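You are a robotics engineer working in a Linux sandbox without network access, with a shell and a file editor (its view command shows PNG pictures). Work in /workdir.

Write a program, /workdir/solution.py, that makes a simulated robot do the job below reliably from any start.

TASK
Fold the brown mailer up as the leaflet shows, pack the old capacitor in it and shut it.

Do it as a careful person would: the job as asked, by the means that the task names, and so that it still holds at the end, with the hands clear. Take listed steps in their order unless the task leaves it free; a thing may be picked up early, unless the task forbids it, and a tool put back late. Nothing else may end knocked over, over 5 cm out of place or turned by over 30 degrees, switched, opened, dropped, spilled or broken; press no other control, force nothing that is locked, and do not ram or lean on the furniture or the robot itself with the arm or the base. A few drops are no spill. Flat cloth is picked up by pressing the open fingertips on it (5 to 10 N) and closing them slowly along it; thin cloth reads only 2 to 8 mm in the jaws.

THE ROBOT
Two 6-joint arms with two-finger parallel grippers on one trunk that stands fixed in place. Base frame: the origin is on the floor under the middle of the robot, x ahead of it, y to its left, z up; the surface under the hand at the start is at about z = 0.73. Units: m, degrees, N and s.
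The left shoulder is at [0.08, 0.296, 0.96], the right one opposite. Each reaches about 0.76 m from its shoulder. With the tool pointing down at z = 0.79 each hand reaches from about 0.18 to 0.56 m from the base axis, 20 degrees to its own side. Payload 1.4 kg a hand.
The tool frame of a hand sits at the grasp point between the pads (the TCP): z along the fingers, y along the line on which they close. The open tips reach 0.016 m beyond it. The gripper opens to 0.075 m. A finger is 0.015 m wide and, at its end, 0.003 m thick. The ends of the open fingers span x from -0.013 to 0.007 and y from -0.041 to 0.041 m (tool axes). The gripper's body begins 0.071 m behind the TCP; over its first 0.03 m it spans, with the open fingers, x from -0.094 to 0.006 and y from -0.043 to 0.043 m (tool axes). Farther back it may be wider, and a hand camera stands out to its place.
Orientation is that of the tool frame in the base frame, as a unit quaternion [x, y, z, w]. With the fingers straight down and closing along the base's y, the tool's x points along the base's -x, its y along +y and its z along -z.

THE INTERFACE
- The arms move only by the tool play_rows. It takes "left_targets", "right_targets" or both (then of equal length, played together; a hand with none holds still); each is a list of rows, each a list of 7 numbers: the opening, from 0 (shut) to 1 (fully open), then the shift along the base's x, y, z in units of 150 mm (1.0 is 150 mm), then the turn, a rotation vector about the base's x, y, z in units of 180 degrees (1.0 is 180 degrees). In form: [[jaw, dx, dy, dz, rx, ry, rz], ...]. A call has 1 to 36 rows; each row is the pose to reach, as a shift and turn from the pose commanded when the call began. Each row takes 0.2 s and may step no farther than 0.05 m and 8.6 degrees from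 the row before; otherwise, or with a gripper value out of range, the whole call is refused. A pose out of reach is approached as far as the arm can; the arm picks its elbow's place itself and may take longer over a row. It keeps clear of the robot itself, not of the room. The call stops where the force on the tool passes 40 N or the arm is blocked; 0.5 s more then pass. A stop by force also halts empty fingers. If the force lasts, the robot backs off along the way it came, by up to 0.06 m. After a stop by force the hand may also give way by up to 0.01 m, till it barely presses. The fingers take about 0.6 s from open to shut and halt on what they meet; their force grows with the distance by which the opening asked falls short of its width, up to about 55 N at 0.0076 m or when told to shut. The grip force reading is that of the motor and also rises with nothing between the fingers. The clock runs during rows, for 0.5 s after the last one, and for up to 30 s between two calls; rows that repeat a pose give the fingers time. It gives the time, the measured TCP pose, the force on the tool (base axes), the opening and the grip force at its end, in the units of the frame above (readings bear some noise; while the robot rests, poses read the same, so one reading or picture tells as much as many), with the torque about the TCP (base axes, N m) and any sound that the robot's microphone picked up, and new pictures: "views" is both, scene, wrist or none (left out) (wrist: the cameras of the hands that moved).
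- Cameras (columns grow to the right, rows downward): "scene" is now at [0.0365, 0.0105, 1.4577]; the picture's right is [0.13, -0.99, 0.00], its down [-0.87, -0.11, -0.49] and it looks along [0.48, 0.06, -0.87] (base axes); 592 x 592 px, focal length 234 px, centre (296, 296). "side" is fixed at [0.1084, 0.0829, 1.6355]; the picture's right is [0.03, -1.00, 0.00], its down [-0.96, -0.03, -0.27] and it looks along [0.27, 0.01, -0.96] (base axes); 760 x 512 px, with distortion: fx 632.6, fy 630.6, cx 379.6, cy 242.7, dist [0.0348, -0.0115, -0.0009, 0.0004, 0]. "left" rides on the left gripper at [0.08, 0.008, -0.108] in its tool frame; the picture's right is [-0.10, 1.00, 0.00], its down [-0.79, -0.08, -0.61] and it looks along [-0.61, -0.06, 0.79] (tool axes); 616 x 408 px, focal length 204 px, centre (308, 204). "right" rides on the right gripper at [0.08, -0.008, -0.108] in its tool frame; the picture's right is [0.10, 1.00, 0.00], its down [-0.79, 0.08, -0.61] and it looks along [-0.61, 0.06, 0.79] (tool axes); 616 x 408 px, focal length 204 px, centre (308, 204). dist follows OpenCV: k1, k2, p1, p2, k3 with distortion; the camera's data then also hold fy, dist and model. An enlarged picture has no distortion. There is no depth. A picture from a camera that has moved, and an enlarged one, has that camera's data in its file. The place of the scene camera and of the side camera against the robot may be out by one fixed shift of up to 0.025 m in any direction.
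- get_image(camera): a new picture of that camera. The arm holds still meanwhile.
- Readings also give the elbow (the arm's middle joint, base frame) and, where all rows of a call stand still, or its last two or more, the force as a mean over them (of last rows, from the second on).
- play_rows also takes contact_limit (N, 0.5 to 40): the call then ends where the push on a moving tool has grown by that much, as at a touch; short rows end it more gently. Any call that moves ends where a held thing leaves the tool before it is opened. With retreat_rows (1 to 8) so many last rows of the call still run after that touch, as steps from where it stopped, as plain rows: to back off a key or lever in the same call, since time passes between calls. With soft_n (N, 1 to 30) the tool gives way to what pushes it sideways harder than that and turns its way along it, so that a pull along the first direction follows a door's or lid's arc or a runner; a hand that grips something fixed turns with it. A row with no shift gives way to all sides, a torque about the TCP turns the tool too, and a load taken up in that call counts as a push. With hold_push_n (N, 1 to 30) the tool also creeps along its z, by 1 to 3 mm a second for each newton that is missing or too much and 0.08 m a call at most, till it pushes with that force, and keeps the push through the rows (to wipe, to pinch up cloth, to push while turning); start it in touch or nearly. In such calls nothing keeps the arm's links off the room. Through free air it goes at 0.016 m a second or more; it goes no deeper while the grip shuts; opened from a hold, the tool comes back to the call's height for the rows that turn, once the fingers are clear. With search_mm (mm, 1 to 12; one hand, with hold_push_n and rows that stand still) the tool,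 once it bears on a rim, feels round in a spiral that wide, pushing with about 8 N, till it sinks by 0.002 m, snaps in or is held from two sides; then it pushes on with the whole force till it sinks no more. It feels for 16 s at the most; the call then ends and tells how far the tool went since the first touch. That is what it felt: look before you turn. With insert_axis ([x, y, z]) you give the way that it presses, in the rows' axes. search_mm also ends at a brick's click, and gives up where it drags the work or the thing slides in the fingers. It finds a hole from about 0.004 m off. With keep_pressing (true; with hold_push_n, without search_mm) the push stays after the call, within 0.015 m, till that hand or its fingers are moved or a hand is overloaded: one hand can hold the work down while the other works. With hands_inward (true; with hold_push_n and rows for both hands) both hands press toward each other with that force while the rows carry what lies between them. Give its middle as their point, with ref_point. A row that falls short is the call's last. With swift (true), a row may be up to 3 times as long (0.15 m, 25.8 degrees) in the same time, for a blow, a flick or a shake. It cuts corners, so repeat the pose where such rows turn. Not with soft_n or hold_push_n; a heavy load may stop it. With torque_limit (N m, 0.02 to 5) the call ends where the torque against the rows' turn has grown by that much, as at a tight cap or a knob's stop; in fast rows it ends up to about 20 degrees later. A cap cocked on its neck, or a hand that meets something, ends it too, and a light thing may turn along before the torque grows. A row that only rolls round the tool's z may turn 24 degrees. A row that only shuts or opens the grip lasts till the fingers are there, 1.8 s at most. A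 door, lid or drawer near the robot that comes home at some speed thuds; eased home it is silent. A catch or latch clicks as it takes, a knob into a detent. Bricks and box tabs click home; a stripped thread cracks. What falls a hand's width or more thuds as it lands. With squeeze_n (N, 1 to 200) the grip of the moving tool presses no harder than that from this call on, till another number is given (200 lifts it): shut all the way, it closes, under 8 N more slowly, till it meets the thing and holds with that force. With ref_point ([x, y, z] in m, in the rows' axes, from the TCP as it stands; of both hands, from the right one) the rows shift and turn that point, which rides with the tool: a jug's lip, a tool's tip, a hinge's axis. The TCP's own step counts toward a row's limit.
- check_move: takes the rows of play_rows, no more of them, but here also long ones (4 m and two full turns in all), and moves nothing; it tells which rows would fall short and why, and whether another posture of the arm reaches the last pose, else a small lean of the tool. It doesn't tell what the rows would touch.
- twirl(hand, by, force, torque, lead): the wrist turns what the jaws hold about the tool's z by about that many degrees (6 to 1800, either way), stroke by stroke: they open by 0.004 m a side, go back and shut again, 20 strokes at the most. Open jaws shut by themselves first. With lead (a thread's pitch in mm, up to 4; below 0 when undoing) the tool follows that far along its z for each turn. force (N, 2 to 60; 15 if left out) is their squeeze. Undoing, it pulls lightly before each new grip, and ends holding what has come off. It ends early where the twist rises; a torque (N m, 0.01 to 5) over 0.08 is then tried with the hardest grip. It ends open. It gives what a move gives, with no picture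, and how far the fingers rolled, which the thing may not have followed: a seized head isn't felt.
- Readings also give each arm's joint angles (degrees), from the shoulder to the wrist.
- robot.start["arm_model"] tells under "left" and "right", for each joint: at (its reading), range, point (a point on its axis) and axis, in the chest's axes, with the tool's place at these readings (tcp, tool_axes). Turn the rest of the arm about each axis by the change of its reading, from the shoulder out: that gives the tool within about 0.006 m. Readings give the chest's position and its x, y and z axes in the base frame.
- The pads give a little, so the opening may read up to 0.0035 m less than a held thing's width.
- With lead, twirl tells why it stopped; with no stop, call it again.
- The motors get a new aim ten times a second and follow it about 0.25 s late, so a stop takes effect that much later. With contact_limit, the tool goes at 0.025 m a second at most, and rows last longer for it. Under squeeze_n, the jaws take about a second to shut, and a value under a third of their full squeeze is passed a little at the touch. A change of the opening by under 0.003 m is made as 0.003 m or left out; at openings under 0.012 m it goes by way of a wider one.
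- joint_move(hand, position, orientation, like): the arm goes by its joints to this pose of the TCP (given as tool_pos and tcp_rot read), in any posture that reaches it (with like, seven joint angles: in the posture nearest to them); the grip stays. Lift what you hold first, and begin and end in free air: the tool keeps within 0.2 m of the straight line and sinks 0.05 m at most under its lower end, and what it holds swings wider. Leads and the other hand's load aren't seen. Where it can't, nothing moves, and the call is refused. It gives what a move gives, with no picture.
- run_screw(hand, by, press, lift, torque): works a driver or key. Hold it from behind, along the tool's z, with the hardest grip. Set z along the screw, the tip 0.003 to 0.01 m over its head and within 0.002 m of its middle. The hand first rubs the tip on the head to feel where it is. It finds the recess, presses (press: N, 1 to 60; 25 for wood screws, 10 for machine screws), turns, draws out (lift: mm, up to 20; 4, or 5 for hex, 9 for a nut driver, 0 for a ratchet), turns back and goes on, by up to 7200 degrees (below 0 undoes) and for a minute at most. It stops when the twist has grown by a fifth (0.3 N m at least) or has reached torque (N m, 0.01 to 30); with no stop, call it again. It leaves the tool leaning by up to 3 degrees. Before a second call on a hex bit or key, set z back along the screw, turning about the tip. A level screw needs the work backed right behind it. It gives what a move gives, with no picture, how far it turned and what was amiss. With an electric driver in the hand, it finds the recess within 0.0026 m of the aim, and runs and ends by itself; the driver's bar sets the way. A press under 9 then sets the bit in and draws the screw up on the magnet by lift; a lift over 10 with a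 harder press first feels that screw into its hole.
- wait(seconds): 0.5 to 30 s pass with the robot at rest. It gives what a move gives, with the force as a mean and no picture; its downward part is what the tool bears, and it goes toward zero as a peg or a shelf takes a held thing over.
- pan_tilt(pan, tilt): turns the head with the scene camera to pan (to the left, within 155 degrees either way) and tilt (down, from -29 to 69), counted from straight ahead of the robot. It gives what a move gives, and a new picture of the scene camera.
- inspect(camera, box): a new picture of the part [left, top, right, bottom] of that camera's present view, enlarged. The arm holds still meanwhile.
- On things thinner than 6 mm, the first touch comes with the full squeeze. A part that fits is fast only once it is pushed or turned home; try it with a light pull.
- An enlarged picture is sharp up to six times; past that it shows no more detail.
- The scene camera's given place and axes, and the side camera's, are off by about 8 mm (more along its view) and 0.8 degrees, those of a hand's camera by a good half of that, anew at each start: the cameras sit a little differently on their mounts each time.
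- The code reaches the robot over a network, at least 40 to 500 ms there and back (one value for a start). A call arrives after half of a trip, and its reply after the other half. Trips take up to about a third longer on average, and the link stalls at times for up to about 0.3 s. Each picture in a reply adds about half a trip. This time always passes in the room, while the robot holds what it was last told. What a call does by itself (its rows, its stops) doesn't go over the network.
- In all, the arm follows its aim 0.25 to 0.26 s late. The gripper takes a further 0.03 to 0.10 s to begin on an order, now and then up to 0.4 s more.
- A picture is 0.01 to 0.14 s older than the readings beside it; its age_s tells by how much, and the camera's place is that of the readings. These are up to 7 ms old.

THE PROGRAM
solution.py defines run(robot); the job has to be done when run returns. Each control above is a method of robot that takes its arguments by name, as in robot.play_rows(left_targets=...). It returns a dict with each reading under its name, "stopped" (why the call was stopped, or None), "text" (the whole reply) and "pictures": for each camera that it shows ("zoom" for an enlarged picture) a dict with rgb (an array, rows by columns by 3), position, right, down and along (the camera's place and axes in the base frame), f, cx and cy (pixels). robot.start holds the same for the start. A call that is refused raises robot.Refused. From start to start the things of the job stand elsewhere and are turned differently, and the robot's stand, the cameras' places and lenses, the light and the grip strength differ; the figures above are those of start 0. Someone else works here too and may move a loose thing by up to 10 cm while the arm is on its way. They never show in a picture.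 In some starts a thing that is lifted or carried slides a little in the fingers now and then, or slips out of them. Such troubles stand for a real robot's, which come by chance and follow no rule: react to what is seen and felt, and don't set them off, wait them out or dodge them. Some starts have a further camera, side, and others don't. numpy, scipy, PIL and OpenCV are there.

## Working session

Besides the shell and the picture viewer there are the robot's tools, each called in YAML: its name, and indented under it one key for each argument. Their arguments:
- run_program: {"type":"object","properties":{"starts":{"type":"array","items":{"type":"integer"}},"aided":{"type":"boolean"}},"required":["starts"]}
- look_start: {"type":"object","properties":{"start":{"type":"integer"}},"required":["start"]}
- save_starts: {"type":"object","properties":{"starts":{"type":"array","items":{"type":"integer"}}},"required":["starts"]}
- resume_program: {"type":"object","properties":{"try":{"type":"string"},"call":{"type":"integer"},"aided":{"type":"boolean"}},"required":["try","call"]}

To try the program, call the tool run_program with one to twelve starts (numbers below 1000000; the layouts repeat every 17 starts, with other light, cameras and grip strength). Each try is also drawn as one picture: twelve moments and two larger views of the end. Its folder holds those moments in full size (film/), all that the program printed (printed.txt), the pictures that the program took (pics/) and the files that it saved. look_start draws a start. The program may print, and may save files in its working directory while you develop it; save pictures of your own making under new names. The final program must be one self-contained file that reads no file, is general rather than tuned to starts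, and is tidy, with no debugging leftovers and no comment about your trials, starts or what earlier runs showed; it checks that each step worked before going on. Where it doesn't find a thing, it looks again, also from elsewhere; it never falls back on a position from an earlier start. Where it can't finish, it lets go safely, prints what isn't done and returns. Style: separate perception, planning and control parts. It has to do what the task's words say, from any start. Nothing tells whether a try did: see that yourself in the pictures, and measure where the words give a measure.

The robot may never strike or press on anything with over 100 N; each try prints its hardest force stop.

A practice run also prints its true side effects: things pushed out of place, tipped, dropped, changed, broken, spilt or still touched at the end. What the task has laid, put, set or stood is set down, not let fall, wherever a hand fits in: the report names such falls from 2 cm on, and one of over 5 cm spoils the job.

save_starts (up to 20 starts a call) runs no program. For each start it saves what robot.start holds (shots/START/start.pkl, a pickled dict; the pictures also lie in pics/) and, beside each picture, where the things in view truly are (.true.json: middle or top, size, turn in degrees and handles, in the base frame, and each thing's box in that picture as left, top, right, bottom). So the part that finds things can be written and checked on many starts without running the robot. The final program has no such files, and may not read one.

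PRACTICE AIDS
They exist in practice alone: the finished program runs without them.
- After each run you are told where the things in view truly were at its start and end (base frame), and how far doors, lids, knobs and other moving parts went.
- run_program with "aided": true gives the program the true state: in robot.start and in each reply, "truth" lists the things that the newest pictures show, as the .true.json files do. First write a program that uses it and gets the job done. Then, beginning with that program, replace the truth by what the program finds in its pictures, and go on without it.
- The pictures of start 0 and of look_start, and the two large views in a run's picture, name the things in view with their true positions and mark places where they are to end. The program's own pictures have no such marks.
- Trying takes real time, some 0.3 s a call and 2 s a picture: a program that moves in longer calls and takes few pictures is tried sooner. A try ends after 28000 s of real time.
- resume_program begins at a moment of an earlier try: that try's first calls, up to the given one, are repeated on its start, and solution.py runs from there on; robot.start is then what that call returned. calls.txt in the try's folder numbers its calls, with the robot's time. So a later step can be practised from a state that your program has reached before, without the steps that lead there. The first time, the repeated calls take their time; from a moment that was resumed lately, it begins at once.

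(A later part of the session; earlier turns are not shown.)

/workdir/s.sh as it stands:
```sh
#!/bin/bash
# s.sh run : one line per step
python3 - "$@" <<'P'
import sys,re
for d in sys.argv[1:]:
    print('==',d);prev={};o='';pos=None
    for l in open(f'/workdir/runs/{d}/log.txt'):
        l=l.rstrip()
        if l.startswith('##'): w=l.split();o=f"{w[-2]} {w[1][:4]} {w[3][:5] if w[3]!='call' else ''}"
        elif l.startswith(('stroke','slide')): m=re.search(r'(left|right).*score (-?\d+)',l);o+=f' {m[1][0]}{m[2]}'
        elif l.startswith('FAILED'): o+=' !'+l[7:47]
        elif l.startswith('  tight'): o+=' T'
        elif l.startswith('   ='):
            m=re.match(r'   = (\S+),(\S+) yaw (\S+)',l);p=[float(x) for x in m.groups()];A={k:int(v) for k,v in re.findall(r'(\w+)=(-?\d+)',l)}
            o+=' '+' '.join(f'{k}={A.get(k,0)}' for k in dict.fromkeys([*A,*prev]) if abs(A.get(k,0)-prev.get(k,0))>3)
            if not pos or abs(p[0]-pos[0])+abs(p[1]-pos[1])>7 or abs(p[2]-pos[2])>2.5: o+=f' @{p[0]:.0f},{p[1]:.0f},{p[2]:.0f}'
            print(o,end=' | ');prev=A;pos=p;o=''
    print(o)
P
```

```bash
cd /workdir && cat dev/crease.py dev/slide.py dev/plan.py
```

```text
def jaw_for(theta, lean, d, L):
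    """opening at which the outer finger holds the flap at theta"""
    a = theta - lean
    if a <= 90: return L * cosd(a) + 1.5 * sind(a) + d * cosd(lean) - 3 * sind(lean)
    return (d * sind(theta) - 1) / sind(a)
def sprung(theta): return max(0., .6 * (theta - 11))
class Flap:
    def __init__(s, creases, spots, head, L, press, squeeze): s.creases = creases; s.spots = [vec(*p, 0) for p in spots]; s.head = head; s.n = Rz(head) @ X; s.L = L; s.P = press; s.C = squeeze
    def angle(s, angles): return sum(angles[c] for c in s.creases)
FRONT = Flap(['front'], [(-45, -54), (45, -54)], 90, 51.2, 26, 19)
TUCK = Flap(['tuck'], [(-25, 209.8), (25, 209.8)], -90, 45.2, 25, 19)
INNER = {s: Flap([('top', s), ('inner', s)], [(s * 148, 0)], 90 + 90 * s, 53, 20, 12) for s in (1, -1)}
STEEP = 37
class Straddle:
    """the open jaws over a flap: the inner finger pins the blank, the outer one stands beyond the flap's edge"""
    TOP = 40; askew = 0.
    def __init__(s, flap, h, e, beta, flip, th0, most=54):
        s.flap = flap; s.h = h; s.e = e; s.beta = beta; s.flip = flip; s.th0 = th0
        R = s.R(0); s.at = (0 if beta == 0 else 6 if R[2, 0] < 0 else -7, np.sign(R[:, 1] @ flap.n), 16)
        s.d = min(OPEN - flap.L * cosd(th0) - 4.5, most); s.p = e + s.d * flap.n + 3 * UP
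        s.P = flap.P if th0 < STEEP else min(flap.P, 22); s.side = .4 if th0 < STEEP else .2
    def R(s, lean): return grip(s.flap.head, lean + s.askew, s.beta, s.flip)
    def carried(s, lean): return lean + np.degrees(np.arcsin(min(1, sind(s.th0) + s.d * sind(lean) / s.flap.L)))
    def key(s, lean, theta=None, bite=0, w=None, up=0, F=1):
        return Key(s.p + up * UP, s.R(lean), w or min(OPEN, jaw_for(theta, lean, s.d, s.flap.L)), F * s.P * (s.flap.n * s.side * (F >= 1) - UP), s.at, bite=bite)
    def pinch(s, w=0., up=0., F=4): return Key(s.e + (3 + up) * UP, s.R(0), w, -F * UP, (s.at[0], 0, 16), ZERO)
    def outline(s, hard=False): return [s.key(0, w=OPEN, up=80, F=0), s.key(-3, w=OPEN), s.key(s.TOP / 2, s.carried(s.TOP / 2)), s.key(s.TOP, s.carried(s.TOP), F=1.35 if hard else 1)]
    def landing(s): return [s.key(0, w=OPEN, up=80, F=0), s.key(0, w=OPEN, F=.5)]
    def feet(s): return np.array([s.p, s.p - (OPEN + 3) * s.flap.n])
    def lean(s, B): return -np.degrees(np.arcsin(B.axes(s.h)[2, 1] * s.at[1]))
    def land(s, B, lean, F):
        travel(B, s.h, s.key(lean, w=OPEN, up=80, F=0)); confirm(B)
        B.go(s.h, *[s.key(lean, w=OPEN, up=u, F=0) for u in (s.flap.L * sind(s.th0) + 20, 6, 2, -2)], s.key(lean, w=OPEN, F=.1), s.key(lean, w=OPEN, F=F), step=10)
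    def stroke(s, B, goal=0):
        first = s.th0 < 15; f = s.flap; h = s.h
        s.land(B, -5 if first else 0, .99)
        if first: say(s, B, 'land'); s.askew = np.clip(s.lean(B) + 2.3, -2.5, 3)
        if s.th0 < STEEP:
            def held(l):
                k = s.key(l, s.carried(max(l, 0)), 14)
                if first: k.bite = k.w - f.L + 3
                return k
            C = f.C if first else f.C * .7; l0 = -3 if first else 0
            B.go(h, *[held(l0)] * 4, squeeze_n=C); say(s, B, 'shut')
            B.go(h, *[held(l) for l in (l0 / 3, 2, 6, 10)]); say(s, B, 10)
            B.go(h, *[held(l) for l in (14, 18, 22, 26)], squeeze_n=f.C * .65); say(s, B, 26)
            t = s.carried(s.TOP); B.go(h, *[held(l) for l in np.linspace(30, s.TOP, 4)], squeeze_n=max(6, f.C * .37)); say(s, B, f'top {t:.0f}')
            back = [held(l) for l in np.linspace(s.TOP, s.TOP * .45, 6)]
        else:
            t = s.th0 + 50
            B.go(h, *[s.key(l, s.th0 + 50 * l / s.TOP) for l in np.linspace(0, s.TOP, 10)], squeeze_n=35); say(s, B, f'top {t:.0f} w {B.A[h].key.w:.1f}')
            t = max(t, min(goal, 145)); B.go(h, s.key(s.TOP, t), s.key(s.TOP, t), step=2); say(s, B, f'to {t} w {B.A[h].key.w:.1f}')
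            if goal > 150:
                for u in (155, 165, 172): B.go(h, *[s.key(s.TOP, u, F=1.35)] * 2, step=2); say(s, B, f'to {u} w {B.A[h].key.w:.1f}')
                t = 161
            back = [s.key(s.TOP, 135), s.key(s.TOP * .6, w=OPEN)] if t > 140 else [s.key(s.TOP * .6, w=OPEN)]
        B.go(h, *back, s.key(s.TOP * .3, w=OPEN), s.key(0, w=OPEN, F=0), step=3, turn=4); B.go(h, s.key(0, w=OPEN, up=80, F=0))
        return sprung(t)
    def grab(s, B):
        s.land(B, 0, .5); B.go(s.h, s.pinch(F=10), s.pinch(), step=3, squeeze_n=25); shut_jaws(B, s.h); say(s, B, 'grab')
def straddles(flap, th0, most=54):
    return [Straddle(flap, h, e, beta, flip, th0, most) for h in HANDS for e in flap.spots for beta in range(-40, 41, 10) for flip in (1, -1)]
def standing(angles, flap):
    """points of the raised panels other than the flap"""
    up = [n for n, (R, t) in placements(angles).items() if R[2, 2] < .99 and n not in flap.creases and PANELS[n][0] not in flap.creases]
    return box_cloud(angles, up) if up else None
def footing(B, k, frame):
    """margin of the fingertips from the table's edges; low for a hand pose like one that has failed there"""
    alike = [abs(k.beta - other.beta) for other, where in B.mishaps if (other.flap, other.h, other.flip) == (k.flap, k.h, k.flip) and other.e is k.e and is_near(frame, where, 30, 12)]
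    blame = sum(max(0, 2 - d / 15) for d in alike); return min(B.room.on_table(frame.out(k.feet())).min() - 5, 2 - 2 * blame if blame else 99)
def is_near(a, b, mm, degrees): return norm(a.t - b.t) < mm and abs(wrap(a.yaw - b.yaw)) < degrees
def best_stroke(B, flap, frame, hard=False, things=None):
    cloud = standing(B.angles, flap)
    return max(((min(rate(B, k.h, k.outline(hard), frame, cloud, things=things), footing(B, k, frame), 12) - abs(k.beta) / 15, k) for k in straddles(flap, flap.angle(B.angles))), key=lambda o: o[0])
def curl(B, flap, goal=0):
    score, k = best_stroke(B, flap, B.f, goal > 150, clutter(B)); debug('stroke', flap.creases[0], f'{k.th0:.0f}->{goal}', k.h, k.e[:2], k.beta, k.flip, f'score {score:.0f}')
    need(score > -4, 'no hand reaches a flap'); make_way(B, k.h, [B.f.key(key) for key in k.outline()]); B.loose = set(flap.creases); B.busy = k.h
    B.mishaps.append((k, B.f)); rest = k.stroke(B, goal); B.mishaps.pop()
    B.angles[flap.creases[-1]] = rest - sum(B.angles[c] for c in flap.creases[:-1])
HANDLES = (FRONT, INNER[1], INNER[-1])
def ways_between(a, b):
    """(cost, frames) for some ways to slide the mailer from frame a to b"""
    short = wrap(b.yaw - a.yaw); out = []
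    for turn, back, aside, early in product((short, short - np.copysign(360, short)), (0, 45, 90, 135), (0, -70, 70), (0, 1, -1)):
        if abs(turn) > 240: continue
        u = np.linspace(0, 1, 4 * int(max(abs(turn) / 28, norm(b.t - a.t) / 90) + 1) + 1); bulge = np.sin(np.pi * u)
        frames = [Frame(a.t + (b.t - a.t) * v + vec(-back, aside, 0) * w, a.yaw + turn * (v + early * w / np.pi)) for v, w in zip(u, bulge)]
        out.append((abs(turn) / 60 + back / 60 + abs(aside) / 60 + abs(early) / 2, frames))
    return sorted(out, key=lambda o: o[0])
def outline(angles):
    P = box_cloud(angles); return P[np.unique((P[:, :2] // 14).astype(int), axis=0, return_index=True)[1]]
def leeway(B, frames, P, things):
    """least gap between the mailer's points P and all that stands about, along frames that may begin in a tight place"""
    Q = np.array([f.out(P) for f in frames]); gap = np.minimum(B.room.gap(Q), Q[..., 0] - 60).min(1)
    if len(things): gap = np.minimum(gap, np.linalg.norm(Q[:, ::2, None, :2] - things[::2, :2], axis=-1).min((1, 2)))
    gap = np.minimum(gap, B.room.on_table(np.array([f.t for f in frames])) - 20)
    return (gap + np.maximum(0, 22 - gap[0]) * .7 ** np.arange(len(gap))).min()
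def grips(B, flap): return straddles(flap, max(STEEP, flap.angle(B.angles)), 37)
def grip_margins(B, K, frames):
    """margin of each grip in each frame"""
    out = np.zeros((len(K), len(frames)))
    for h in HANDS:
        mine = [i for i, k in enumerate(K) if k.h == h]; keys = [K[i].pinch() for i in mine]; p, R = [np.concatenate(v) for v in zip(*[poses(keys, f) for f in frames])]
        _, m, C = B.A[h].reach.solve(p, R); table, body = room_gap(B.room, C)
        out[mine] = np.min([m - 4, table, (body - 36) / 2, B.room.on_table(p) + 25], 0).reshape(len(frames), -1).T
    return out
def plan_slide(B, start, goal, things):
    """(score, handle, frames of the first leg, all frames) of the best way to bring the mailer to the goal in one or two legs"""
    P = outline(B.angles); ways = [(cost + 2 * max(0, 22 - leeway(B, frames, P, things)), frames) for cost, frames in ways_between(start, goal)]; best = (-99, None, None, None)
    K = {flap: grips(B, flap) for flap in HANDLES}; clouds = {flap: standing(B.angles, flap) for flap in HANDLES}; known = {}
    def taking(flap, frame):
        """what each grip on the flap is worth where it is taken, the flap being curled first if need be"""
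        tag = flap, tuple(frame.t.round()), round(frame.yaw)
        if tag not in known:
            worth = np.array([min(rate(B, k.h, k.landing(), frame, clouds[flap], things=things), footing(B, k, frame)) for k in K[flap]]); cost = 0
            if flap.angle(B.angles) < STEEP: worth = np.minimum(worth, best_stroke(B, flap, frame, things=things)[0]); cost = 1 if flap is FRONT or flap.angle(B.angles) > 28 else 3
            known[tag] = worth, cost
        return known[tag]
    def leg(M, frames, i, j):
        out = []
        for flap in HANDLES:
            held = M[flap][:, i:j + 1].min(1)
            if held.max() > -3: worth, cost = taking(flap, frames[i]); out.append((min(np.minimum(held, worth).max(), 8) - cost, flap))
        return max(out, key=lambda o: o[0], default=(-50, None))
    for cost, frames in sorted(ways, key=lambda o: o[0])[:8]:
        M = {flap: grip_margins(B, K[flap], frames) for flap in HANDLES}; n = len(frames) - 1
        for split in [n, *sorted(range(2, n - 1, 1 + n // 16), key=lambda i: abs(i - n / 2))]:
            if 8 - cost - 4 * (split < n) <= best[0]: continue
            score, flap = leg(M, frames, 0, split)
            if split < n and score - 4 - cost > best[0]: score = min(score, leg(M, frames, split, n)[0]) - 4
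            elif split < n: continue
            if score - cost > best[0]: best = score - cost, flap, frames[:split + 1], frames
    return best
def slide(B, flap, frames):
    """take the mailer by a curled flap and slide it along the frames"""
    K = grips(B, flap); cloud = standing(B.angles, flap); held = grip_margins(B, K, frames).min(1)
    def worth(i):
        k = K[i]; leaving = [k.pinch(55, up, 0) for up in (0, 40, 80)]
        return min(held[i], rate(B, k.h, k.landing(), B.f, cloud, things=clutter(B)), footing(B, k, B.f), rate(B, k.h, leaving, frames[-1], cloud) + 3, 10) - abs(k.beta) / 15
    i = max(np.flatnonzero(held >= min(held.max(), -3)), key=worth); k = K[i]; h = k.h; debug('slide', flap.creases[0], h, k.e[:2], k.beta, k.flip, f'score {worth(i):.0f} to', frames[-1].t[:2].round(), round(frames[-1].yaw))
    keys = [f.key(k.pinch()) for f in frames]; make_way(B, h, keys); B.loose = set(flap.creases); B.busy = h; B.mishaps.append((k, B.f)); k.grab(B)
    if 1 < B.A[h].opening < 9: B.send({h: B.A[h].commands(fill(B.A[h].key, keys, 20, 5))}); B.f = frames[-1]; B.mishaps.pop()
    B.go(h, k.pinch(0, 1, 0), k.pinch(0, 5, 0), k.pinch(14, 6, 0), k.pinch(30, 7, 0), k.pinch(55, 12, 0), step=5); B.go(h, k.pinch(55, 80, 0))
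def stations(B):
    """where the side flaps are curled, the front and back walls raised, and all the rest done"""
    room = B.room; y = max(0, room.right + 340); P = outline({})
    def settle(x, y, yaws, low, worth=lambda f: 0):
        shifts = sorted(product(range(0, int(low - x) - 1, -15), (0, 25, -25, 50)), key=lambda d: norm(d))
        frames = [max((Frame(vec(x + dx, y + dy, TABLE), yaw) for dx, dy in shifts), key=lambda f: min(28, room.gap(f.out(P)).min())) for yaw in yaws]
        return max(frames, key=lambda f: min(room.gap(f.out(P)).min() - 14, 8) + worth(f))
    curling = settle(400, y, (-90, -105, -120, -135), max(355, room.near + 50), lambda f: min(6, *(best_stroke(B, flap, f)[0] for flap in INNER.values())))
    return curling, settle(max(room.near + 132, 388), y / 3 + 40, [-151], max(370, room.near + 115)), Frame(vec(420, 0, TABLE), -90)
def loaded(reach, keys, frame):
    """joint margin and arm balls for keys, with the command's lead under the key's force"""
    p, R = poses(keys, frame); q, m, C = reach.solve(p, R)
    F = np.array([ZERO if k.F is None else k.F for k in keys]) @ frame.R.T
    if F.any():
        J = reach.jacobian(q, p, R, frame.out(np.array([k.p for k in keys]))); lead = (J * F[:, None]).sum(2) / 1000 * (1 / Arm.KP + Arm.FLEX)
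        qc = q + np.degrees(lead); m = np.minimum(m, np.minimum(qc - reach.lim[:, 0], reach.lim[:, 1] - qc).min(1) + 1)
        m = np.min([m, (215 - np.linalg.norm((J * lead[..., None]).sum(1), axis=1)) / 4, (25 - np.degrees(abs(lead)).max(1)) * 2,
                    (q[:, 2] - np.degrees(reach.bend) - 25 - np.linalg.norm(F, axis=1)) / 2], 0)
    return q, m, C
CAN = np.array([(x, y, z) for x in np.linspace(-56, 56, 9) for y, z in ((-26, 8), (-24, 28), (0, 32), (24, 28), (26, 8))])
def clutter(B):
    """points on the capacitor, while it lies about"""
    return B.can.out(CAN) if B.can else np.zeros((0, 3))
def rate(B, h, keys, frame, cloud=None, tip=-100, things=None):
    """least margin along the keys (degrees, or mm scaled alike)"""
    q, m, C = loaded(B.A[h].reach, keys, frame); table, body = room_gap(B.room, C); least = min(m.min(), table.min(), (body.min() - 38) / 2)
    if least < -5: return least
    p, R = poses(keys, frame); w = np.array([k.w for k in keys])[:, None]
    if things is not None and len(things): least = min(least, hand_gap((things - p[:, None]) @ R, w).min() - 6)
    if cloud is None: return least
    cloud = frame.out(cloud); arm = np.linalg.norm(C[:, -6:, None] - cloud[::4], axis=-1).min(2) - RADII[-6:]
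    tall = .15 * np.maximum(0, cloud[:, 2] - TABLE - 58)
    return min(least, (hand_gap((cloud - p[:, None]) @ R, w, tip) - tall).min() * 1.5, arm.min() / 2)
def free_key(p, R, w): return Key(p, R, w, ZERO, (0, 0, 0), ZERO)
SIDES = {'left': 1, 'right': -1}
ASIDE = {'left': free_key(vec(260, 470, 1000), Ry(-10) @ Rx(8) @ DOWN, 14.), 'right': free_key(vec(275, -330, 1020), Ry(-14) @ DOWN @ Rz(15), 14.)}
def joint_line(K, way, step):
    """joint positions along a list of corners, at most about `step` degrees apart"""
    Q = [way[0]]
    for a, b in zip(way, way[1:]):
        (p0, R0), (p1, R1) = K.fk(a), K.fk(b)
        n = int(max(np.degrees(abs(b - a)).max(), norm(p1 - p0) / 6, np.degrees(norm(logm(R1 @ R0.T)))) / step) + 1
        Q += [a + (b - a) * t for t in np.arange(1, n + 1) / n]
    return np.array(Q)
def arm_balls(a):
    p, R = a.K.fk(a.goal); return a.reach.solve(p[None], R[None])[2]
def clearances(B, h, Q, w, cloud):
    p, R = B.A[h].K.fk_many(Q); _, m, C = B.A[h].reach.solve(p, R); table, body = room_gap(B.room, C)
    if B.held is not None and h == 'right':
        load = p[:, None] + B.held @ R.transpose(0, 2, 1); table = np.min([table, load[..., 2].min(1) - TABLE + 8, cKDTree(cloud).query(load)[0].min(1) - 4, B.room.gap(load).min(1) + 10], 0)
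    return np.min([table, body - 26, 2 * m + 20, p[:, 2] - 16 - w / 2 * abs(R[:, 2, 1]) - TABLE, arms_gap(C, arm_balls(B.A[HANDS[h == 'left']])) - 12,
            hand_gap((cloud - p[:, None]) @ R, w).min(1), (np.linalg.norm(C[:, -6:, None] - cloud[::5], axis=-1).min(2) - RADII[-6:]).min(1)], 0)
def route(B, h, key):
    """rows that take a hand through free air to a key given in the base frame"""
    a = B.A[h]; cloud = np.vstack([B.f.out(box_cloud(B.angles))[::2], clutter(B)]); w = max(a.opening, key.w)
    def joints(p, R, least=3):
        q, m, _ = a.reach.solve(p[None], R[None]); return [np.radians(q[0])] if m[0] > least else None
    def detours(p, R): return [[]] + [q for d in (60, 130) for v in (UP, -R[:, 2], a.inward(p), .7 * (UP - X)) if (q := joints(p + d * v, R))]
    end = joints(key.tcp(), key.R, -6); need(end, f'the {h} hand cannot reach {key.p.round()}'); end = [a.K.ik(key.tcp(), key.R, end[0], clip=False)[0]]
    ways = [[a.goal] + u + m + v + end for u in detours(*a.K.fk(a.goal)) for v in detours(key.tcp(), key.R) for m in ([], joints(vec(330, 260 * SIDES[h], 970), Ry(-10) @ DOWN) or [])]
    ways.sort(key=lambda way: abs(np.diff(way, axis=0)).max(1).sum() + .05 * len(way)); best = None
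    for way in ways:
        Q = joint_line(a.K, way, 4); g = clearances(B, h, Q, w, cloud); n = np.arange(len(Q))
        lack = (np.minimum(25, np.minimum(g[0] + 3 * n, g[-1] + 3 * n[::-1])) - g).max()
        if best is None or lack < best[0] - 1: best = lack, way
        if lack < 2: break
    if best[0] > 10: debug('  tight route', h, round(best[0]))
    p, R = a.K.fk_many(joint_line(a.K, best[1], 7 if best[0] < 6 and B.held is None else 4)[1:])
    return [Key(free_key(u, V, key.w).point(key.at), V, key.w, key.F, key.at, ZERO) for u, V in zip(p, R)]
def move(B, h, key):
    """take a hand through free air to a key given in the base frame"""
    a = B.A[h]
    if a.adrift: B.jm(h, a.key.tcp(), a.key.R)
    if norm(a.key.tcp() - key.tcp()) + 100 * norm(a.key.R - key.R) + abs(a.key.w - key.w) > 1: B.send({h: a.commands(route(B, h, key))})
def travel(B, h, key): move(B, h, B.f.key(key))
def behind_hand(eye, P, w):
    """whether the hand hides points (tool frame) from its camera at eye"""
    d = P - eye; t = (6 - eye[0]) / np.minimum(d[..., 0], -1e-6); y, z = abs(eye[1] + t * d[..., 1]), eye[2] + t * d[..., 2]
    return (z < 21) & (y < w / 2 + 6 + .5 * (21 - z)) & (t < 1)
def vantages(B, h, low, high, sights):
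    """hand poses between two corners (y counted to the hand's own side), with the share of the sights that its camera sees"""
    a = B.A[h]; rng = np.random.default_rng(0); n = 8000; p = rng.uniform(low, high, (n, 3)) * (1, SIDES[h], 1)
    R = (Rotation.from_rotvec(rng.uniform(-.9, .9, (n, 3)) * (1, 1, 0)) * Rotation.from_rotvec(rng.uniform(0, 2 * np.pi, (n, 1)) * UP)).as_matrix() @ DOWN
    q, m, C = a.reach.solve(p, R); table, body = room_gap(B.room, C); eyes = p + R @ a.eye - sights.mean(0)
    ok = (m > 10) & (table > 70) & (body > 45) & (eyes[:, 2] > .42 * np.linalg.norm(eyes, axis=1)); p, R, q, C = p[ok], R[ok], q[ok], C[ok]
    P = (sights - p[:, None]) @ R; d = (P - a.eye) @ a.eye_axes
    return p, R, q, C, ((abs(d[..., 0]) < 1.3 * d[..., 2]) & (abs(d[..., 1]) < .88 * d[..., 2]) & ~behind_hand(a.eye, P, 14)).mean(1)
def calibration_poses(B, h, count):
    """poses round the work area, as unlike as can be, from which the hand's camera sees the blank"""
    p, R, q, C, seen = vantages(B, h, (260, -60, 860), (500, 300, 1000), B.f.out(box_cloud({})[::12]))
    seen[arms_gap(C, arm_balls(B.A[HANDS[h == 'left']])) < 60] = 0; good = np.flatnonzero(seen >= min(.85, np.sort(seen)[-80])); chosen = [good[np.argmax(seen[good])]]
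    def apart(i, j): return np.linalg.norm((q[i][:, None] - q[j]) * (1, 1.5, 1, .7, .7, .4), axis=-1)
    while len(chosen) < count: chosen.append(good[apart(good, chosen).min(1).argmax()])
    def length(order): return abs(np.diff(q[list(order)], axis=0)).max(1).sum()
    return [free_key(p[i], R[i], 14.) for i in min(permutations(chosen), key=length)]
def lookout(B, h):
    """where a hand waits: beside the mailer, with its camera on it"""
    walls = B.angles['back'] > 45; made = B.lookouts.get(h)
    if made is None or norm(made[0] - B.f.t) > 50 or made[1] != walls:
        y = max(230, B.f.t[1] * SIDES[h] + 230); ring = np.array([(cosd(t), sind(t), 0) for t in range(0, 360, 15)])
        sights = B.f.t + np.vstack([ring * 60, ring * 170, ring * 120 + (50, 0, 190)] if walls else [ring * 120, ring * 190 + 50 * UP, ring * 250])
        p, R, q, C, seen = vantages(B, h, (260, y, 960), (400, y + 70, 1030), sights)
        i = np.argmax(seen - abs(q[:, 5]) / 3000 - abs((p + R @ B.A[h].eye)[:, 0] - 320) / 2000); B.lookouts[h] = B.f.t, walls, free_key(p[i], R[i], 14.)
    return B.lookouts[h][2]
def home(B, *hands):
    for h in hands or HANDS: move(B, h, lookout(B, h))
def make_way(B, h, keys):
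    """get the other hand out of the way of keys given in the base frame"""
    o = HANDS[h == 'left']; mine = B.A[h].reach.solve(*poses(keys, Frame()))[2]; waiting = B.A[o].reach.solve(*poses([lookout(B, o)], Frame()))[2]
    move(B, o, lookout(B, o) if arms_gap(mine, waiting).min() > 45 else ASIDE[o])
```

```bash
cd /workdir && cat dev/dbg.py dev/box.py | cut -c1-260; ./s.sh 078_start44 078_start48 078_start38 078_start49 078_start56
```

```text
import pickle, time, traceback
np.set_printoptions(precision=1, suppress=True, linewidth=200)
NAMES = {'front': 'front wall', 'back': 'back wall', 'lid': 'lid', 'tuck': 'tuck flap'}
for s_, n_ in ((1, 'right'), (-1, 'left')):
    for a_, b_ in (('front ear', 'front ear'), ('back ear', 'back ear'), ('outer', 'outer wall'), ('top', 'wall top'), ('inner', 'inner wall'), ('wing', 'lid wing')): NAMES[a_, s_] = f'{n_} {b_}'
SHORT = {k: ''.join(w[0] for w in n.split()) for k, n in NAMES.items()}
class DBG: log = None; T = {}; fresh = {}; shown = {}; calls = 0; data = []; states = {}; t0 = time.time(); step = ''; B = None; map = Frame(); kept = []; fits = 0
def debug(*a):
    DBG.log = DBG.log or open('log.txt', 'w'); print(*a, file=DBG.log, flush=True)
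def fmt(v, n=0): return ','.join(f'{round(float(x), n) + 0:.{n}f}' for x in v)
_note = Bot.note
def note(s, r):
    DBG.calls += 1
    if 'truth' in r: T = {t['name'].replace('brown mailer', '').strip(): t for t in r['truth']}; DBG.T.update(T); DBG.fresh.update(T); DBG.latest = T
    return _note(s, r)
Bot.note = note
def true_frame(T):
    P = [(0, 0)] * ('' in T); Q = [T['']['centre'][:2]] if '' in T else []
    for n, p in (('front wall', (0, -54)), ('back wall', (0, 54)), ('right outer wall', (93.3, 0)), ('left outer wall', (-93.3, 0))):
        if n in T: P.append(p); Q.append(T[n]['pivot'][:2])
    if len(P) < 3: t = DBG.T['']; return Frame(vec(*(np.array(t['centre'][:2]) * 1000), TABLE), t['yaw'])
    P = np.array(P, float); Q = np.array(Q) * 1000; p, q = P - P.mean(0), Q - Q.mean(0)
    yaw = np.degrees(np.arctan2((p[:, 0] * q[:, 1] - p[:, 1] * q[:, 0]).sum(), (p * q).sum()))
    if '' in T: yaw = T['']['yaw'] + np.clip(wrap(yaw - T['']['yaw']), -.5, .5)
    return Frame(vec(*(Q.mean(0) - Rz(yaw)[:2, :2] @ P.mean(0)), TABLE), yaw)
def true_can():
    t = DBG.T['old capacitor']; f = Frame(vec(*(np.array(t['centre'][:2]) * 1000), t['foot_top_z'][0] * 1000), t['yaw']); return Frame(f.out((-6, 0, 0)), f.yaw)
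def debug_keep(view, camera, pic): DBG.kept = DBG.kept[-5:] + [dict(camera=camera, pos=view.pos, axes=view.axes, f=pic['f'], cx=pic['cx'], cy=pic['cy'], png=cv2.imencode('.png', pic['rgb'])[1])]
def changes():
    now = {k: DBG.T[n]['now'] for k, n in NAMES.items() if n in DBG.T}; o = ' '.join(f'{SHORT[k]}={a:.0f}' for k, a in now.items() if abs(a - DBG.shown.get(k, 0)) > 1.5)
    DBG.shown.update({k: a for k, a in now.items() if abs(a - DBG.shown.get(k, 0)) > 1.5}); return o
def show(B, tag, h=None):
    o = tag
    if h:
        a = B.A[h]; p = B.tip(h, a.key.at); o += f' p {fmt(p)} e {fmt(p - B.f.into(a.key.p))} F {fmt(B.f.R.T @ a.force(a.key.at))}' + (f' w {a.opening:.0f}' if a.opening > .6 else '')
    if DBG.T:
        o += ' | ' + changes(); t = DBG.T['']; d = B.f.into(DBG.map.out(np.array(t['centre']) * 1000)); dy = wrap(t['yaw'] + DBG.map.yaw - B.f.yaw)
        if norm(d[:2]) > 2.5 or abs(dy) > 1.5 or t['tilt'] > 1: o += f" box {fmt(d)} y{dy:.0f} t{t['tilt']}"
    debug(o + f" @{B.last['time_s']:.0f}")
def say(s, B, t):
    h = s.h; p = B.tip(h, s.at)
    debug(f'    {t}: w {B.A[h].opening:.1f} gf {B.last[h + "_grasp_force"]} lean {s.lean(B):.1f} d {(p - s.e) @ s.flap.n:.1f}/{s.d:.0f} z {p[2]:.1f}', changes())
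def debug_check(B, P):
    out = {}
    for name in P.stages:
        q, m, C = loaded(B.A[P.hand].reach, P.keys(name), B.f); hold = P.far if name in ('open', 'turn', 'press', 'out') and hasattr(P, 'far') else P.hold
        table, body = room_gap(B.room, C); v = [m.min(), table.min(), body.min() - 30]
        if hold: _, mh, H = loaded(B.A[P.other].reach, [hold, lifted(hold, 40, UP)], B.f); v += [mh.min(), arms_gap(C, H[:1]).min() - 30]
        if min(v) < 3: out[name] = fmt(v)
    if out: debug('  tight', out)
def debug_step(B, what): DBG.step = what; DBG.before = dict(B.angles), (B.f.t, B.f.yaw); debug(f'## {what} call {DBG.calls} @{B.last["time_s"]:.0f}')
def plain(f): return f and (f.t, f.yaw)
def save_state(B):
    DBG.states[round(B.last['time_s'], 1)] = dict(errors={h: a.errors for h, a in B.A.items()}, head=B.head, room=B.room.__dict__, f=plain(B.f), can=plain(B.can), angles=dict(B.angles), packed=B.packed, phase=B.phase, scene=B.pics['scene'],
        A={h: (a.qc, a.goal, a.slip, dict(a.key.__dict__), a.jaw, a.adrift) for h, a in B.A.items()}, T=dict(DBG.T), map=plain(DBG.map))
    pickle.dump(dict(start=DBG.start, states=DBG.states), open('states.pkl', 'wb'))
_correct = Arm.correct
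def correct(s, errors): s.errors = np.array(errors); _correct(s, errors)
Arm.correct = correct
def debug_bot(robot):
    if robot.start['time_s'] < 1: DBG.start = dict(robot.start); B = Bot(robot); B.phase = 0; return B
    now = robot.start; D = pickle.load(open(f"/workdir/runs/{open('/workdir/resume.txt').read().strip()}/states.pkl", 'rb')); S = D['states'][min(D['states'], key=lambda k: abs(k - now['time_s']))]
    robot.start = DBG.start = D['start']; B = Bot(robot); DBG.T.update(S['T']); B.call('wait', seconds=.5); B.pics['scene'] = S['scene']; B.head = S['head']; B.room.__dict__.update(S['room'])
    B.f = Frame(*S['f']); B.can = Frame(*S['can']); B.lay = B.can.t; DBG.map = Frame(*S['map']); B.angles = S['angles']; B.packed = S['packed']; B.phase = S['phase']; B.stations = stations(B)
    for h, a in B.A.items():
        a.correct(S['errors'][h]); a.reach = Reach(a); a.qc, a.goal, a.slip, k, a.jaw, a.adrift = S['A'][h]; a.key = Key(); a.key.__dict__.update(k)
    return B
def debug_end(B):
    debug(traceback.format_exc()[-1500:] if __import__('sys').exc_info()[0] else 'end'); print(f"t {B.last['time_s']:.0f} real {time.time() - DBG.t0:.0f}", dict(B.tries).values(), ' '.join(f'{SHORT[k]}={a:.0f}' for k, a in B.angles.items()))
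def mapped(f): return Frame(DBG.map.out(f.t - (0, 0, 0)), f.yaw + DBG.map.yaw)
def debug_map(B):
    if DBG.T: t = true_frame(DBG.T); m = Frame(ZERO, wrap(B.f.yaw - t.yaw)); DBG.map = Frame(B.f.t - m.out(t.t), m.yaw); debug('gauge', fmt(B.f.t - t.t, 1), f'{m.yaw:.1f}')
def log_fit(B, shape, views):
    fresh = DBG.fresh; truth = dict(f=plain(mapped(true_frame(fresh))), tilt=DBG.T['']['tilt'], angles={k: DBG.T[n]['now'] for k, n in NAMES.items() if n in fresh}, can=plain(mapped(true_can()))) if DBG.T else None
    with open('data.pkl', 'ab') as out:
        pickle.dump(dict(step=DBG.step, prior=DBG.prior, truth=truth, views=DBG.kept[-3:], time=B.last['time_s'], got=(plain(shape.frame), dict(shape.angles)),
            hands={h: (a.now().p, a.now().R, a.opening, arm_balls(a)[0]) for h, a in B.A.items()}), out)
    DBG.fit = f'#{DBG.fits} ag {shape.agreement(views):.2f}'; DBG.fits += 1
    if truth:
        f = Frame(*truth['f']); bad = [f'{SHORT[k]}={a:.0f}' for k, a in truth['angles'].items() if abs(a - shape.angles[k]) > (4 if k in ('front', 'back', 'lid', 'tuck') else 9)]
        if not is_near(f, shape.frame, 3, 1.2): bad.append(f'pos {fmt(f.into(shape.frame.t)[:2])} y{wrap(shape.frame.yaw - f.yaw):.1f}')
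        if bad: DBG.fit += ' TRUE ' + ' '.join(bad)
    if shape.agreement(views) <= .45: debug('   poor fit', DBG.fit)
def log_sense(B):
    off = f' CAN OFF {fmt(B.can.t - mapped(true_can()).t)}' if DBG.T and norm((B.can.t - mapped(true_can()).t)[:2]) > 8 else ''
    save_state(B); debug(f'   = {fmt(B.f.t[:2])} yaw {B.f.yaw:.1f} can {fmt(B.can.t[:2])} {B.can.yaw:.0f}', ' '.join(f'{SHORT[k]}={a:.0f}' for k, a in B.angles.items() if abs(a) > 3), f'call {DBG.calls}', DBG.fit + off)
TABLE = 730.
def mirrored(half): return half + [(-x, y) for x, y in half[::-1]]
def panel_table():
    """name -> (parent, point on the crease, direction from the crease into the panel, outline), all on the flat blank"""
    T = {'floor': (None, None, None, mirrored([(93.3, -54), (93.3, 54)])),
         'front': ('floor', (0, -54), (0, -1), mirrored([(0.1, -95), (5.5, -96.3), (9.3, -100), (10.6, -105.2), (90, -105.2), (90, -54)])),
         'back': ('floor', (0, 54), (0, 1), mirrored([(90, 54), (90, 105)])),
         'lid': ('back', (0, 105), (0, 1), mirrored([(82.5, 105), (82.5, 209.8)])),
         'tuck': ('lid', (0, 209.8), (0, 1), mirrored([(78, 209.8), (78, 233), (76.3, 241.4), (71.6, 248.6), (64.4, 253.3), (56, 255)]))}
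    ear = [(90, 57.5), (136, 57.5), (140, 62), (140, 88), (115.5, 102.3), (90, 103.5)]
    for s in (1, -1):
        for name, parent, x, pts in (
                ('front ear', 'front', 90, [(x, -y) for x, y in ear[::-1]]), ('back ear', 'back', 90, ear),
                ('outer', 'floor', 93.3, [(93.3, -55.5), (144.3, -55.5), (144.3, 55.5), (93.3, 55.5)]),
                ('top', ('outer', s), 144.3, [(144.3, -52), (151.2, -52), (151.2, 52), (144.3, 52)]),
                ('inner', ('top', s), 151.2, [(151.2, -52), (201, -49), (201, -38), (204, -37), (204, -20), (201, -19), (201, 19), (204, 20), (204, 37), (201, 38), (201, 49), (151.2, 52)]),
                ('wing', 'lid', 81.7, [(81.7, 108), (92, 110), (103.4, 119.1), (115.3, 134.7), (124.5, 152), (124.5, 188.7), (81.7, 203.9)])):
            T[name, s] = (parent, (s * x, 0), (s, 0), [(s * a, b) for a, b in pts][::s])
    return T
PANELS = panel_table()
CREASES = [n for n in PANELS if n != 'floor']
def placements(angles):
    """name -> (R, t) that takes a flat-blank point (z = 0 at mid-thickness) into the box frame"""
    out = {}
    for name, (parent, at, way, _) in PANELS.items():
        if parent is None: out[name] = (np.eye(3), vec(0, 0, 1.5)); continue
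        R, t = out[parent]; c = vec(*at, 0); Q = spin(vec(way[1], -way[0], 0), np.radians(angles.get(name, 0)))
        out[name] = (R @ Q, t + R @ (c - Q @ c))
    return out
def panel_cloud(outline, step=7):
    P = np.array(outline, float); pts = []
    for a, b in zip(P, np.roll(P, -1, 0)):
        n = int(np.ceil(norm(b - a) / step)); pts += [a + (b - a) * k / n for k in range(n)]
    lo, hi = P.min(0), P.max(0)
    pts += [(x, y) for x in np.arange(lo[0] + 6, hi[0], 12) for y in np.arange(lo[1] + 6, hi[1], 12) if cv2.pointPolygonTest(P.astype('f4'), (x, y), False) > 0]
    return np.c_[np.array(pts), np.zeros(len(pts))]
CLOUDS = {n: panel_cloud(v[3]) for n, v in PANELS.items()}
def box_cloud(angles, names=None):
    return np.vstack([CLOUDS[n] @ R.T + t for n, (R, t) in placements(angles).items() if names is None or n in names])
def hand_gap(P, w, tip=-100.):
    """rough distance from points in the tool frame to the hand; fingers count only behind z = -tip"""
    x, y, z = P[..., 0], abs(P[..., 1]), P[..., 2]; u = 16 - z
    thick = np.minimum(3 + np.maximum(0.13 * u, 3.5 + 0.43 * (u - 27)), 25)
    side = np.maximum(7 + 0.8 * u, 48 + 1.84 * (u - 51))
    finger = np.max([x - 6, (-x - side) * np.where(u > 51, .48, .78), -x - 94, w / 2 - y, y - w / 2 - thick, -u, u - 87, tip - u], 0)
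    body = np.max([x - 6, -x - 94, y - 47, z + 71, -z - 103], 0)
    motor = np.maximum(np.hypot(x + 44, y) - 36, np.maximum(z + 100, -z - 200))
    stalk = np.max([x - 90, -x, y - 14, z + 103, -z - 130], 0)
    camera = np.sqrt((x - 86) ** 2 + y ** 2 + (z + 116) ** 2) - 26
    return np.min([finger, body, motor, stalk, camera], 0)
def hand_balls():
    """(x, y, z, radius) that cover the hand behind the fingers"""
    B = [(x, y, -86, 17) for x in (-80, -44, -8) for y in (-33, 0, 33)] + [(-44, 0, z, 36) for z in (-125, -165)] + [(x, 0, -116, 14) for x in (15, 40, 60)] + [(86, 0, -116, 24)]
    return np.array(B + [(-8, 0, -15, 14), (-20, 0, -42, 26), (-65, 0, -62, 22)], float)
BALLS = hand_balls()
class Reach:
    """closed-form kinematics for many poses at once"""
    def __init__(s, arm):
        K = arm.drawn; P, q = K.pt, K.at; s.base = vec(*P[0][:2], P[1][2]) + arm.K.pt[0] - P[0]; s.lim = np.degrees(K.lim + arm.off[:, None])
        s.r0 = np.hypot(*(P[1] - P[0])[:2]); s.l1 = norm(P[2] - P[1]); s.l2 = norm(P[3] - P[2])
        W = P[4] + K.ax[4] * ((P[5] - P[4]) @ K.ax[4]); s.l3 = norm(W - P[3]); s.w = (W - K.tcp) @ K.R
        d = P[3] - P[2]; s.bend = q[1] + q[2] - np.arctan2(np.hypot(d[0], d[1]), d[2]); s.side = np.sign(K.ax[0][2])
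    def solve(s, p, R):
        W = p + R @ s.w; d = W - s.base; q1 = np.arctan2(d[:, 1], d[:, 0]); o = 0 * q1
        r = np.stack([np.cos(q1), np.sin(q1), o], 1); t = np.stack([-np.sin(q1), np.cos(q1), o], 1); z = R[:, :, 2]
        phi = np.arctan2((z * r).sum(1), z[:, 2]) % (2 * np.pi); q5 = np.arccos(np.clip((z * t).sum(1), -1, 1))
        e = r * np.sin(phi)[:, None] + UP * np.cos(phi)[:, None]; x0 = r * np.cos(phi)[:, None] - UP * np.sin(phi)[:, None]
        q6 = np.arctan2((R[:, :, 0] * cross(z, x0)).sum(1), (R[:, :, 0] * x0).sum(1))
        J4 = W - s.l3 * e; a = ((J4 - s.base) * r).sum(1) - s.r0; b = J4[:, 2] - s.base[2]; D = np.hypot(a, b)
        g = np.arccos(np.clip((D ** 2 - s.l1 ** 2 - s.l2 ** 2) / (2 * s.l1 * s.l2), -1, 1))
        q2 = np.arctan2(a, b) - np.arctan2(s.l2 * np.sin(g), s.l1 + s.l2 * np.cos(g)); q3 = g + s.bend
        q = np.degrees(np.stack([s.side * q1, q2, q3, phi - q2 - q3, np.pi / 2 + s.side * (q5 - np.pi / 2), s.side * q6], 1))
        margin = np.minimum(np.minimum(q - s.lim[:, 0], s.lim[:, 1] - q).min(1), (s.l1 + s.l2 - 12 - D) / 3)
        margin = np.minimum(margin, 68 - abs(q[:, 4] - 90))
        E = s.base + r * (s.r0 + s.l1 * np.sin(q2))[:, None] + UP * (s.l1 * np.cos(q2))[:, None]
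        n = r * -np.cos(phi)[:, None] + UP * np.sin(phi)[:, None]
        arm = np.stack([E + (J4 - E) * k for k in (0, .25, .5, .75, 1)] + [W + 45 * n], 1)
        hand = p[:, None] + BALLS[:, :3] @ R.transpose(0, 2, 1)
        upper = np.stack([s.base + (E - s.base) * k for k in (0, .25, .5)], 1)
        margin = np.minimum(margin, ((np.linalg.norm(hand[:, :, None] - upper[:, None], axis=-1).min(2) - BALLS[:, 3]).min(1) - 88) / 2)
        return q, margin, np.concatenate([hand, arm], 1)
    def jacobian(s, q, p, R, tip):
        """the tip's speed for each joint"""
        a = np.radians(q[:, 0]) * s.side; q2 = np.radians(q[:, 1:2]); phi = np.radians(q[:, 1:4].sum(1))[:, None]
        r = np.stack([np.cos(a), np.sin(a), 0 * a], 1); t = cross(UP, r); W = p + R @ s.w; S = s.base + s.r0 * r
        e = r * np.sin(phi) + UP * np.cos(phi); n = r * np.cos(phi) - UP * np.sin(phi)
        joints = [(s.base, s.side * UP), (S, t), (S + s.l1 * (r * np.sin(q2) + UP * np.cos(q2)), t), (W - s.l3 * e, t), (W, s.side * n), (W, s.side * R[:, :, 2])]
        return np.stack([cross(axis, tip - point) for point, axis in joints], 1)
RADII = np.r_[BALLS[:, 3], 50, 45, 45, 42, 42, 38]
def poses(keys, frame):
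    return frame.out(np.array([k.tcp() for k in keys])), frame.R @ np.array([k.R for k in keys])
def room_gap(room, C):
    """clearance of the arm's balls from the table, and from the robot's own platform and what stands about"""
    n = len(BALLS) - 3; table = (C[:, :n, 2] - RADII[:n]).min(1) - TABLE
    d = np.maximum(np.stack([C[..., 0] - 150, C[..., 2] - 895], -1), 0)
    return table, (np.minimum(np.linalg.norm(d, axis=-1), room.gap(C) + 15 + np.where(C[..., 1] > room.right, .3 * (C[..., 2] - TABLE), 0)) - RADII).min(1)
def arms_gap(A, B):
    return (np.linalg.norm(A[:, :, None] - B[:, None], axis=-1) - RADII[:, None] - RADII).min((1, 2))
== 078_start44
  @466,164,-117 | 62 movi capac  | 82 curl flap l10 riw=28 | 97 curl flap l7 liw=28 | 112 curl flap l8 liw=59 | 127 slid maile l8  @429,33,-151 | 141 rais front r1 fw=28 | 156 rais front r-0 fw=57 lwt=-4 | 171 rais front r11 fw=72 | 184 rais front r1 fw=91 rfe=-40 lfe=-40 | 200 curl flap r0 tf=26 | 215 rais back fw=81 bw=92 tf=31 rbe=-34 lbe=-33 liw=56 | 240 slid maile l1 fw=91 bw=81 tf=54 rfe=-27 rbe=-24 @401,21,-88 | 257 slid maile l7 lwt=2 liw=65 @416,-11,-91 | 270 fold ears bw=76 lbe=84 lwt=-7 | 289 fold ears fw=84 lfe=88 liw=54 | 309 fold ears rbe=87 | 328 fold ears rfe=89 | 346 sett walls fw=92 | 365 sett walls bw=93 | 384 rais sides bw=85 row=47 | 405 sett walls bw=93 | 422 roll sides T !the finger slipped off the side wall bw=83 row=51 riw=82 @416,5,-92 | 457 sett walls bw=91 | 476 roll sides T !the finger slipped off the side wall fw=74 bw=85 tf=44 rbe=84 row=20 riw=85 rlw=4 lfe=75 @439,46,-98 | 511 slid maile l9 fw=89 lfe=68 @420,11,-90 | 524 fold ears fw=85 lfe=91 | 543 sett walls fw=92 | 560 roll sides T !the finger slipped off the side wall fw=88 row=43 riw=70 @428,5,-86 | 601 roll sides T !stopped in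 row 6 (left hand): the force  fw=92 row=33 riw=84 @433,49,-86 | 638 slid maile l6  @421,6,-89 | 651 roll sides T !the finger slipped off the side wall fw=77 rfe=69 row=30 riw=74 | 692 roll sides T !stopped in row 1 (right hand): the arm w fw=73 rfe=86 row=55 riw=84 low=5 rwt=30 @475,4,-61 | 735 slid maile l8 fw=89 @418,-7,-91 | 
== 078_start48
  @372,157,-68 | 62 movi capac  | 82 curl flap l4 fw=10 | 98 curl flap l4 fw=32 | 115 curl flap l4 liw=9 | 130 curl flap l4 fw=58 | 146 slid maile l10 riw=4 @366,-17,-118 | 161 curl flap l10 liw=31 | 176 rais front r11 fw=70 | 189 rais front r5 fw=89 rfe=-35 lfe=-34 @370,-22,-117 | 211 curl flap r-16 !no hand reaches a flap lwt=-4 | 216 curl flap r-16 !no hand reaches a flap  | 221 curl flap r-16 !no hand reaches a flap  | 226 curl flap r-16 !no hand reaches a flap  | 231 curl flap r-16 !no hand reaches a flap  | 236 curl flap r-16 !no hand reaches a flap  | 241 curl flap r-16 !no hand reaches a flap  | 246 curl flap r-16 !no hand reaches a flap riw=0 lwt=0 | 251 curl flap r-16 !no hand reaches a flap liw=31 | 
== 078_start38
  @403,348,-131 | 63 movi capac  | 83 curl flap l2  | 98 curl flap l2  | 113 curl flap l2  | 128 curl flap l2  | 143 curl flap l2  | 158 curl flap l2  | 173 curl flap l2  | 188 curl flap l2  | 203 curl flap l2  | 218 curl flap l2  | 233 curl flap l3  | 248 curl flap l3  | 263 curl flap l3  | 278 curl flap l3  | 
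== 078_start49
 liw=4 @376,98,-66 | 62 movi capac  | 82 curl flap r7 riw=28 | 97 curl flap r6 riw=59 | 112 slid maile r9  @392,9,-91 | 126 curl flap l11 liw=28 | 141 slid maile r7  @397,37,-152 | 154 rais front r-0 fw=27 | 169 rais front r1 fw=57 | 184 rais front r6 fw=71 | 197 rais front r3 fw=91 rfe=-38 lfe=-38 | 221 curl flap r2 tf=8 | 236 curl flap r2 tf=37 | 251 rais back bw=90 rbe=-27 lbe=-27 | 277 slid maile l4 bw=78 tf=54 rfe=-27 rbe=-20 @408,14,-89 | 290 fold ears bw=74 lbe=84 | 309 fold ears fw=84 lfe=84 | 329 fold ears rbe=84 | 347 fold ears rfe=77 riw=55 | 365 sett walls fw=92 | 384 sett walls T bw=91 tf=52 | 401 rais sides fw=85 bw=85 row=48 riw=50 | 422 sett walls fw=92 rfe=88 | 441 sett walls bw=91 | 460 roll sides T !the tabs did not click bw=83 tf=47 rbe=83 row=52 rwt=40 riw=76 @406,-2,-88 | 534 sett walls bw=91 row=56 | 551 roll sides T rbe=90 row=90 rwt=90 riw=90 | 581 rais sides low=46 | 602 roll sides T lfe=90 lbe=90 low=90 lwt=90 liw=90 | 638 pack capac  | 662 fold wings llw=87 | 681 fold wings rlw=87 | 700 fold tuck l=-9 tf=58 | 719 shut lid l=90 tf=92 @385,-7,-86 | 
== 078_start56
  @508,254,-103 | 62 movi capac riw=4 | 81 curl flap l10 riw=28 | 96 curl flap l10 riw=51 | 111 slid maile l8 riw=55 liw=0 @405,54,-90 | 125 curl flap l11 liw=30 | 140 slid maile r10  @448,58,-151 | 153 rais front r-1 fw=26 | 169 rais front r0 fw=53 | 184 rais front r5 fw=72 | 197 rais front r2 fw=92 rfe=-39 lfe=-39 | 219 curl flap r0 tf=33 | 234 rais back bw=91 rbe=-30 lbe=-29 | 261 slid maile l3 bw=79 tf=54 rfe=-30 rbe=-22 @416,11,-90 | 275 fold ears bw=75 lbe=86 | 292 fold ears fw=84 lfe=87 | 311 fold ears rbe=88 | 329 fold ears rfe=88 | 348 sett walls fw=92 | 365 sett walls bw=92 | 384 rais sides fw=69 bw=84 row=47 riw=45 lfe=81 | 405 sett walls fw=92 rfe=88 lfe=87 |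 424 sett walls bw=92 | 441 roll sides T !the tabs did not click fw=69 bw=83 tf=49 rbe=79 row=40 riw=75 rlw=4 rwt=33 @406,-5,-92 | 514 sett walls fw=92 riw=80 | 531 roll sides T !stopped in row 7 (left hand): the force  fw=87 rfe=55 rbe=87 row=13 riw=59 @407,37,-93 | 562 slid maile l5  @416,15,-89 | 575 fold ears rfe=86 rwt=32 riw=64 | 594 roll sides T fw=87 bw=88 rfe=90 row=90 rwt=79 riw=100 | 625 rais sides low=48 liw=26 | 646 roll sides rwt=90 riw=90 lfe=90 low=90 lwt=90 liw=90 | 677 pack capac  | 700 fold wings llw=89 | 719 fold wings rlw=89 | 738 shut lid l=91 tf=112 @395,3,-88 | 
```

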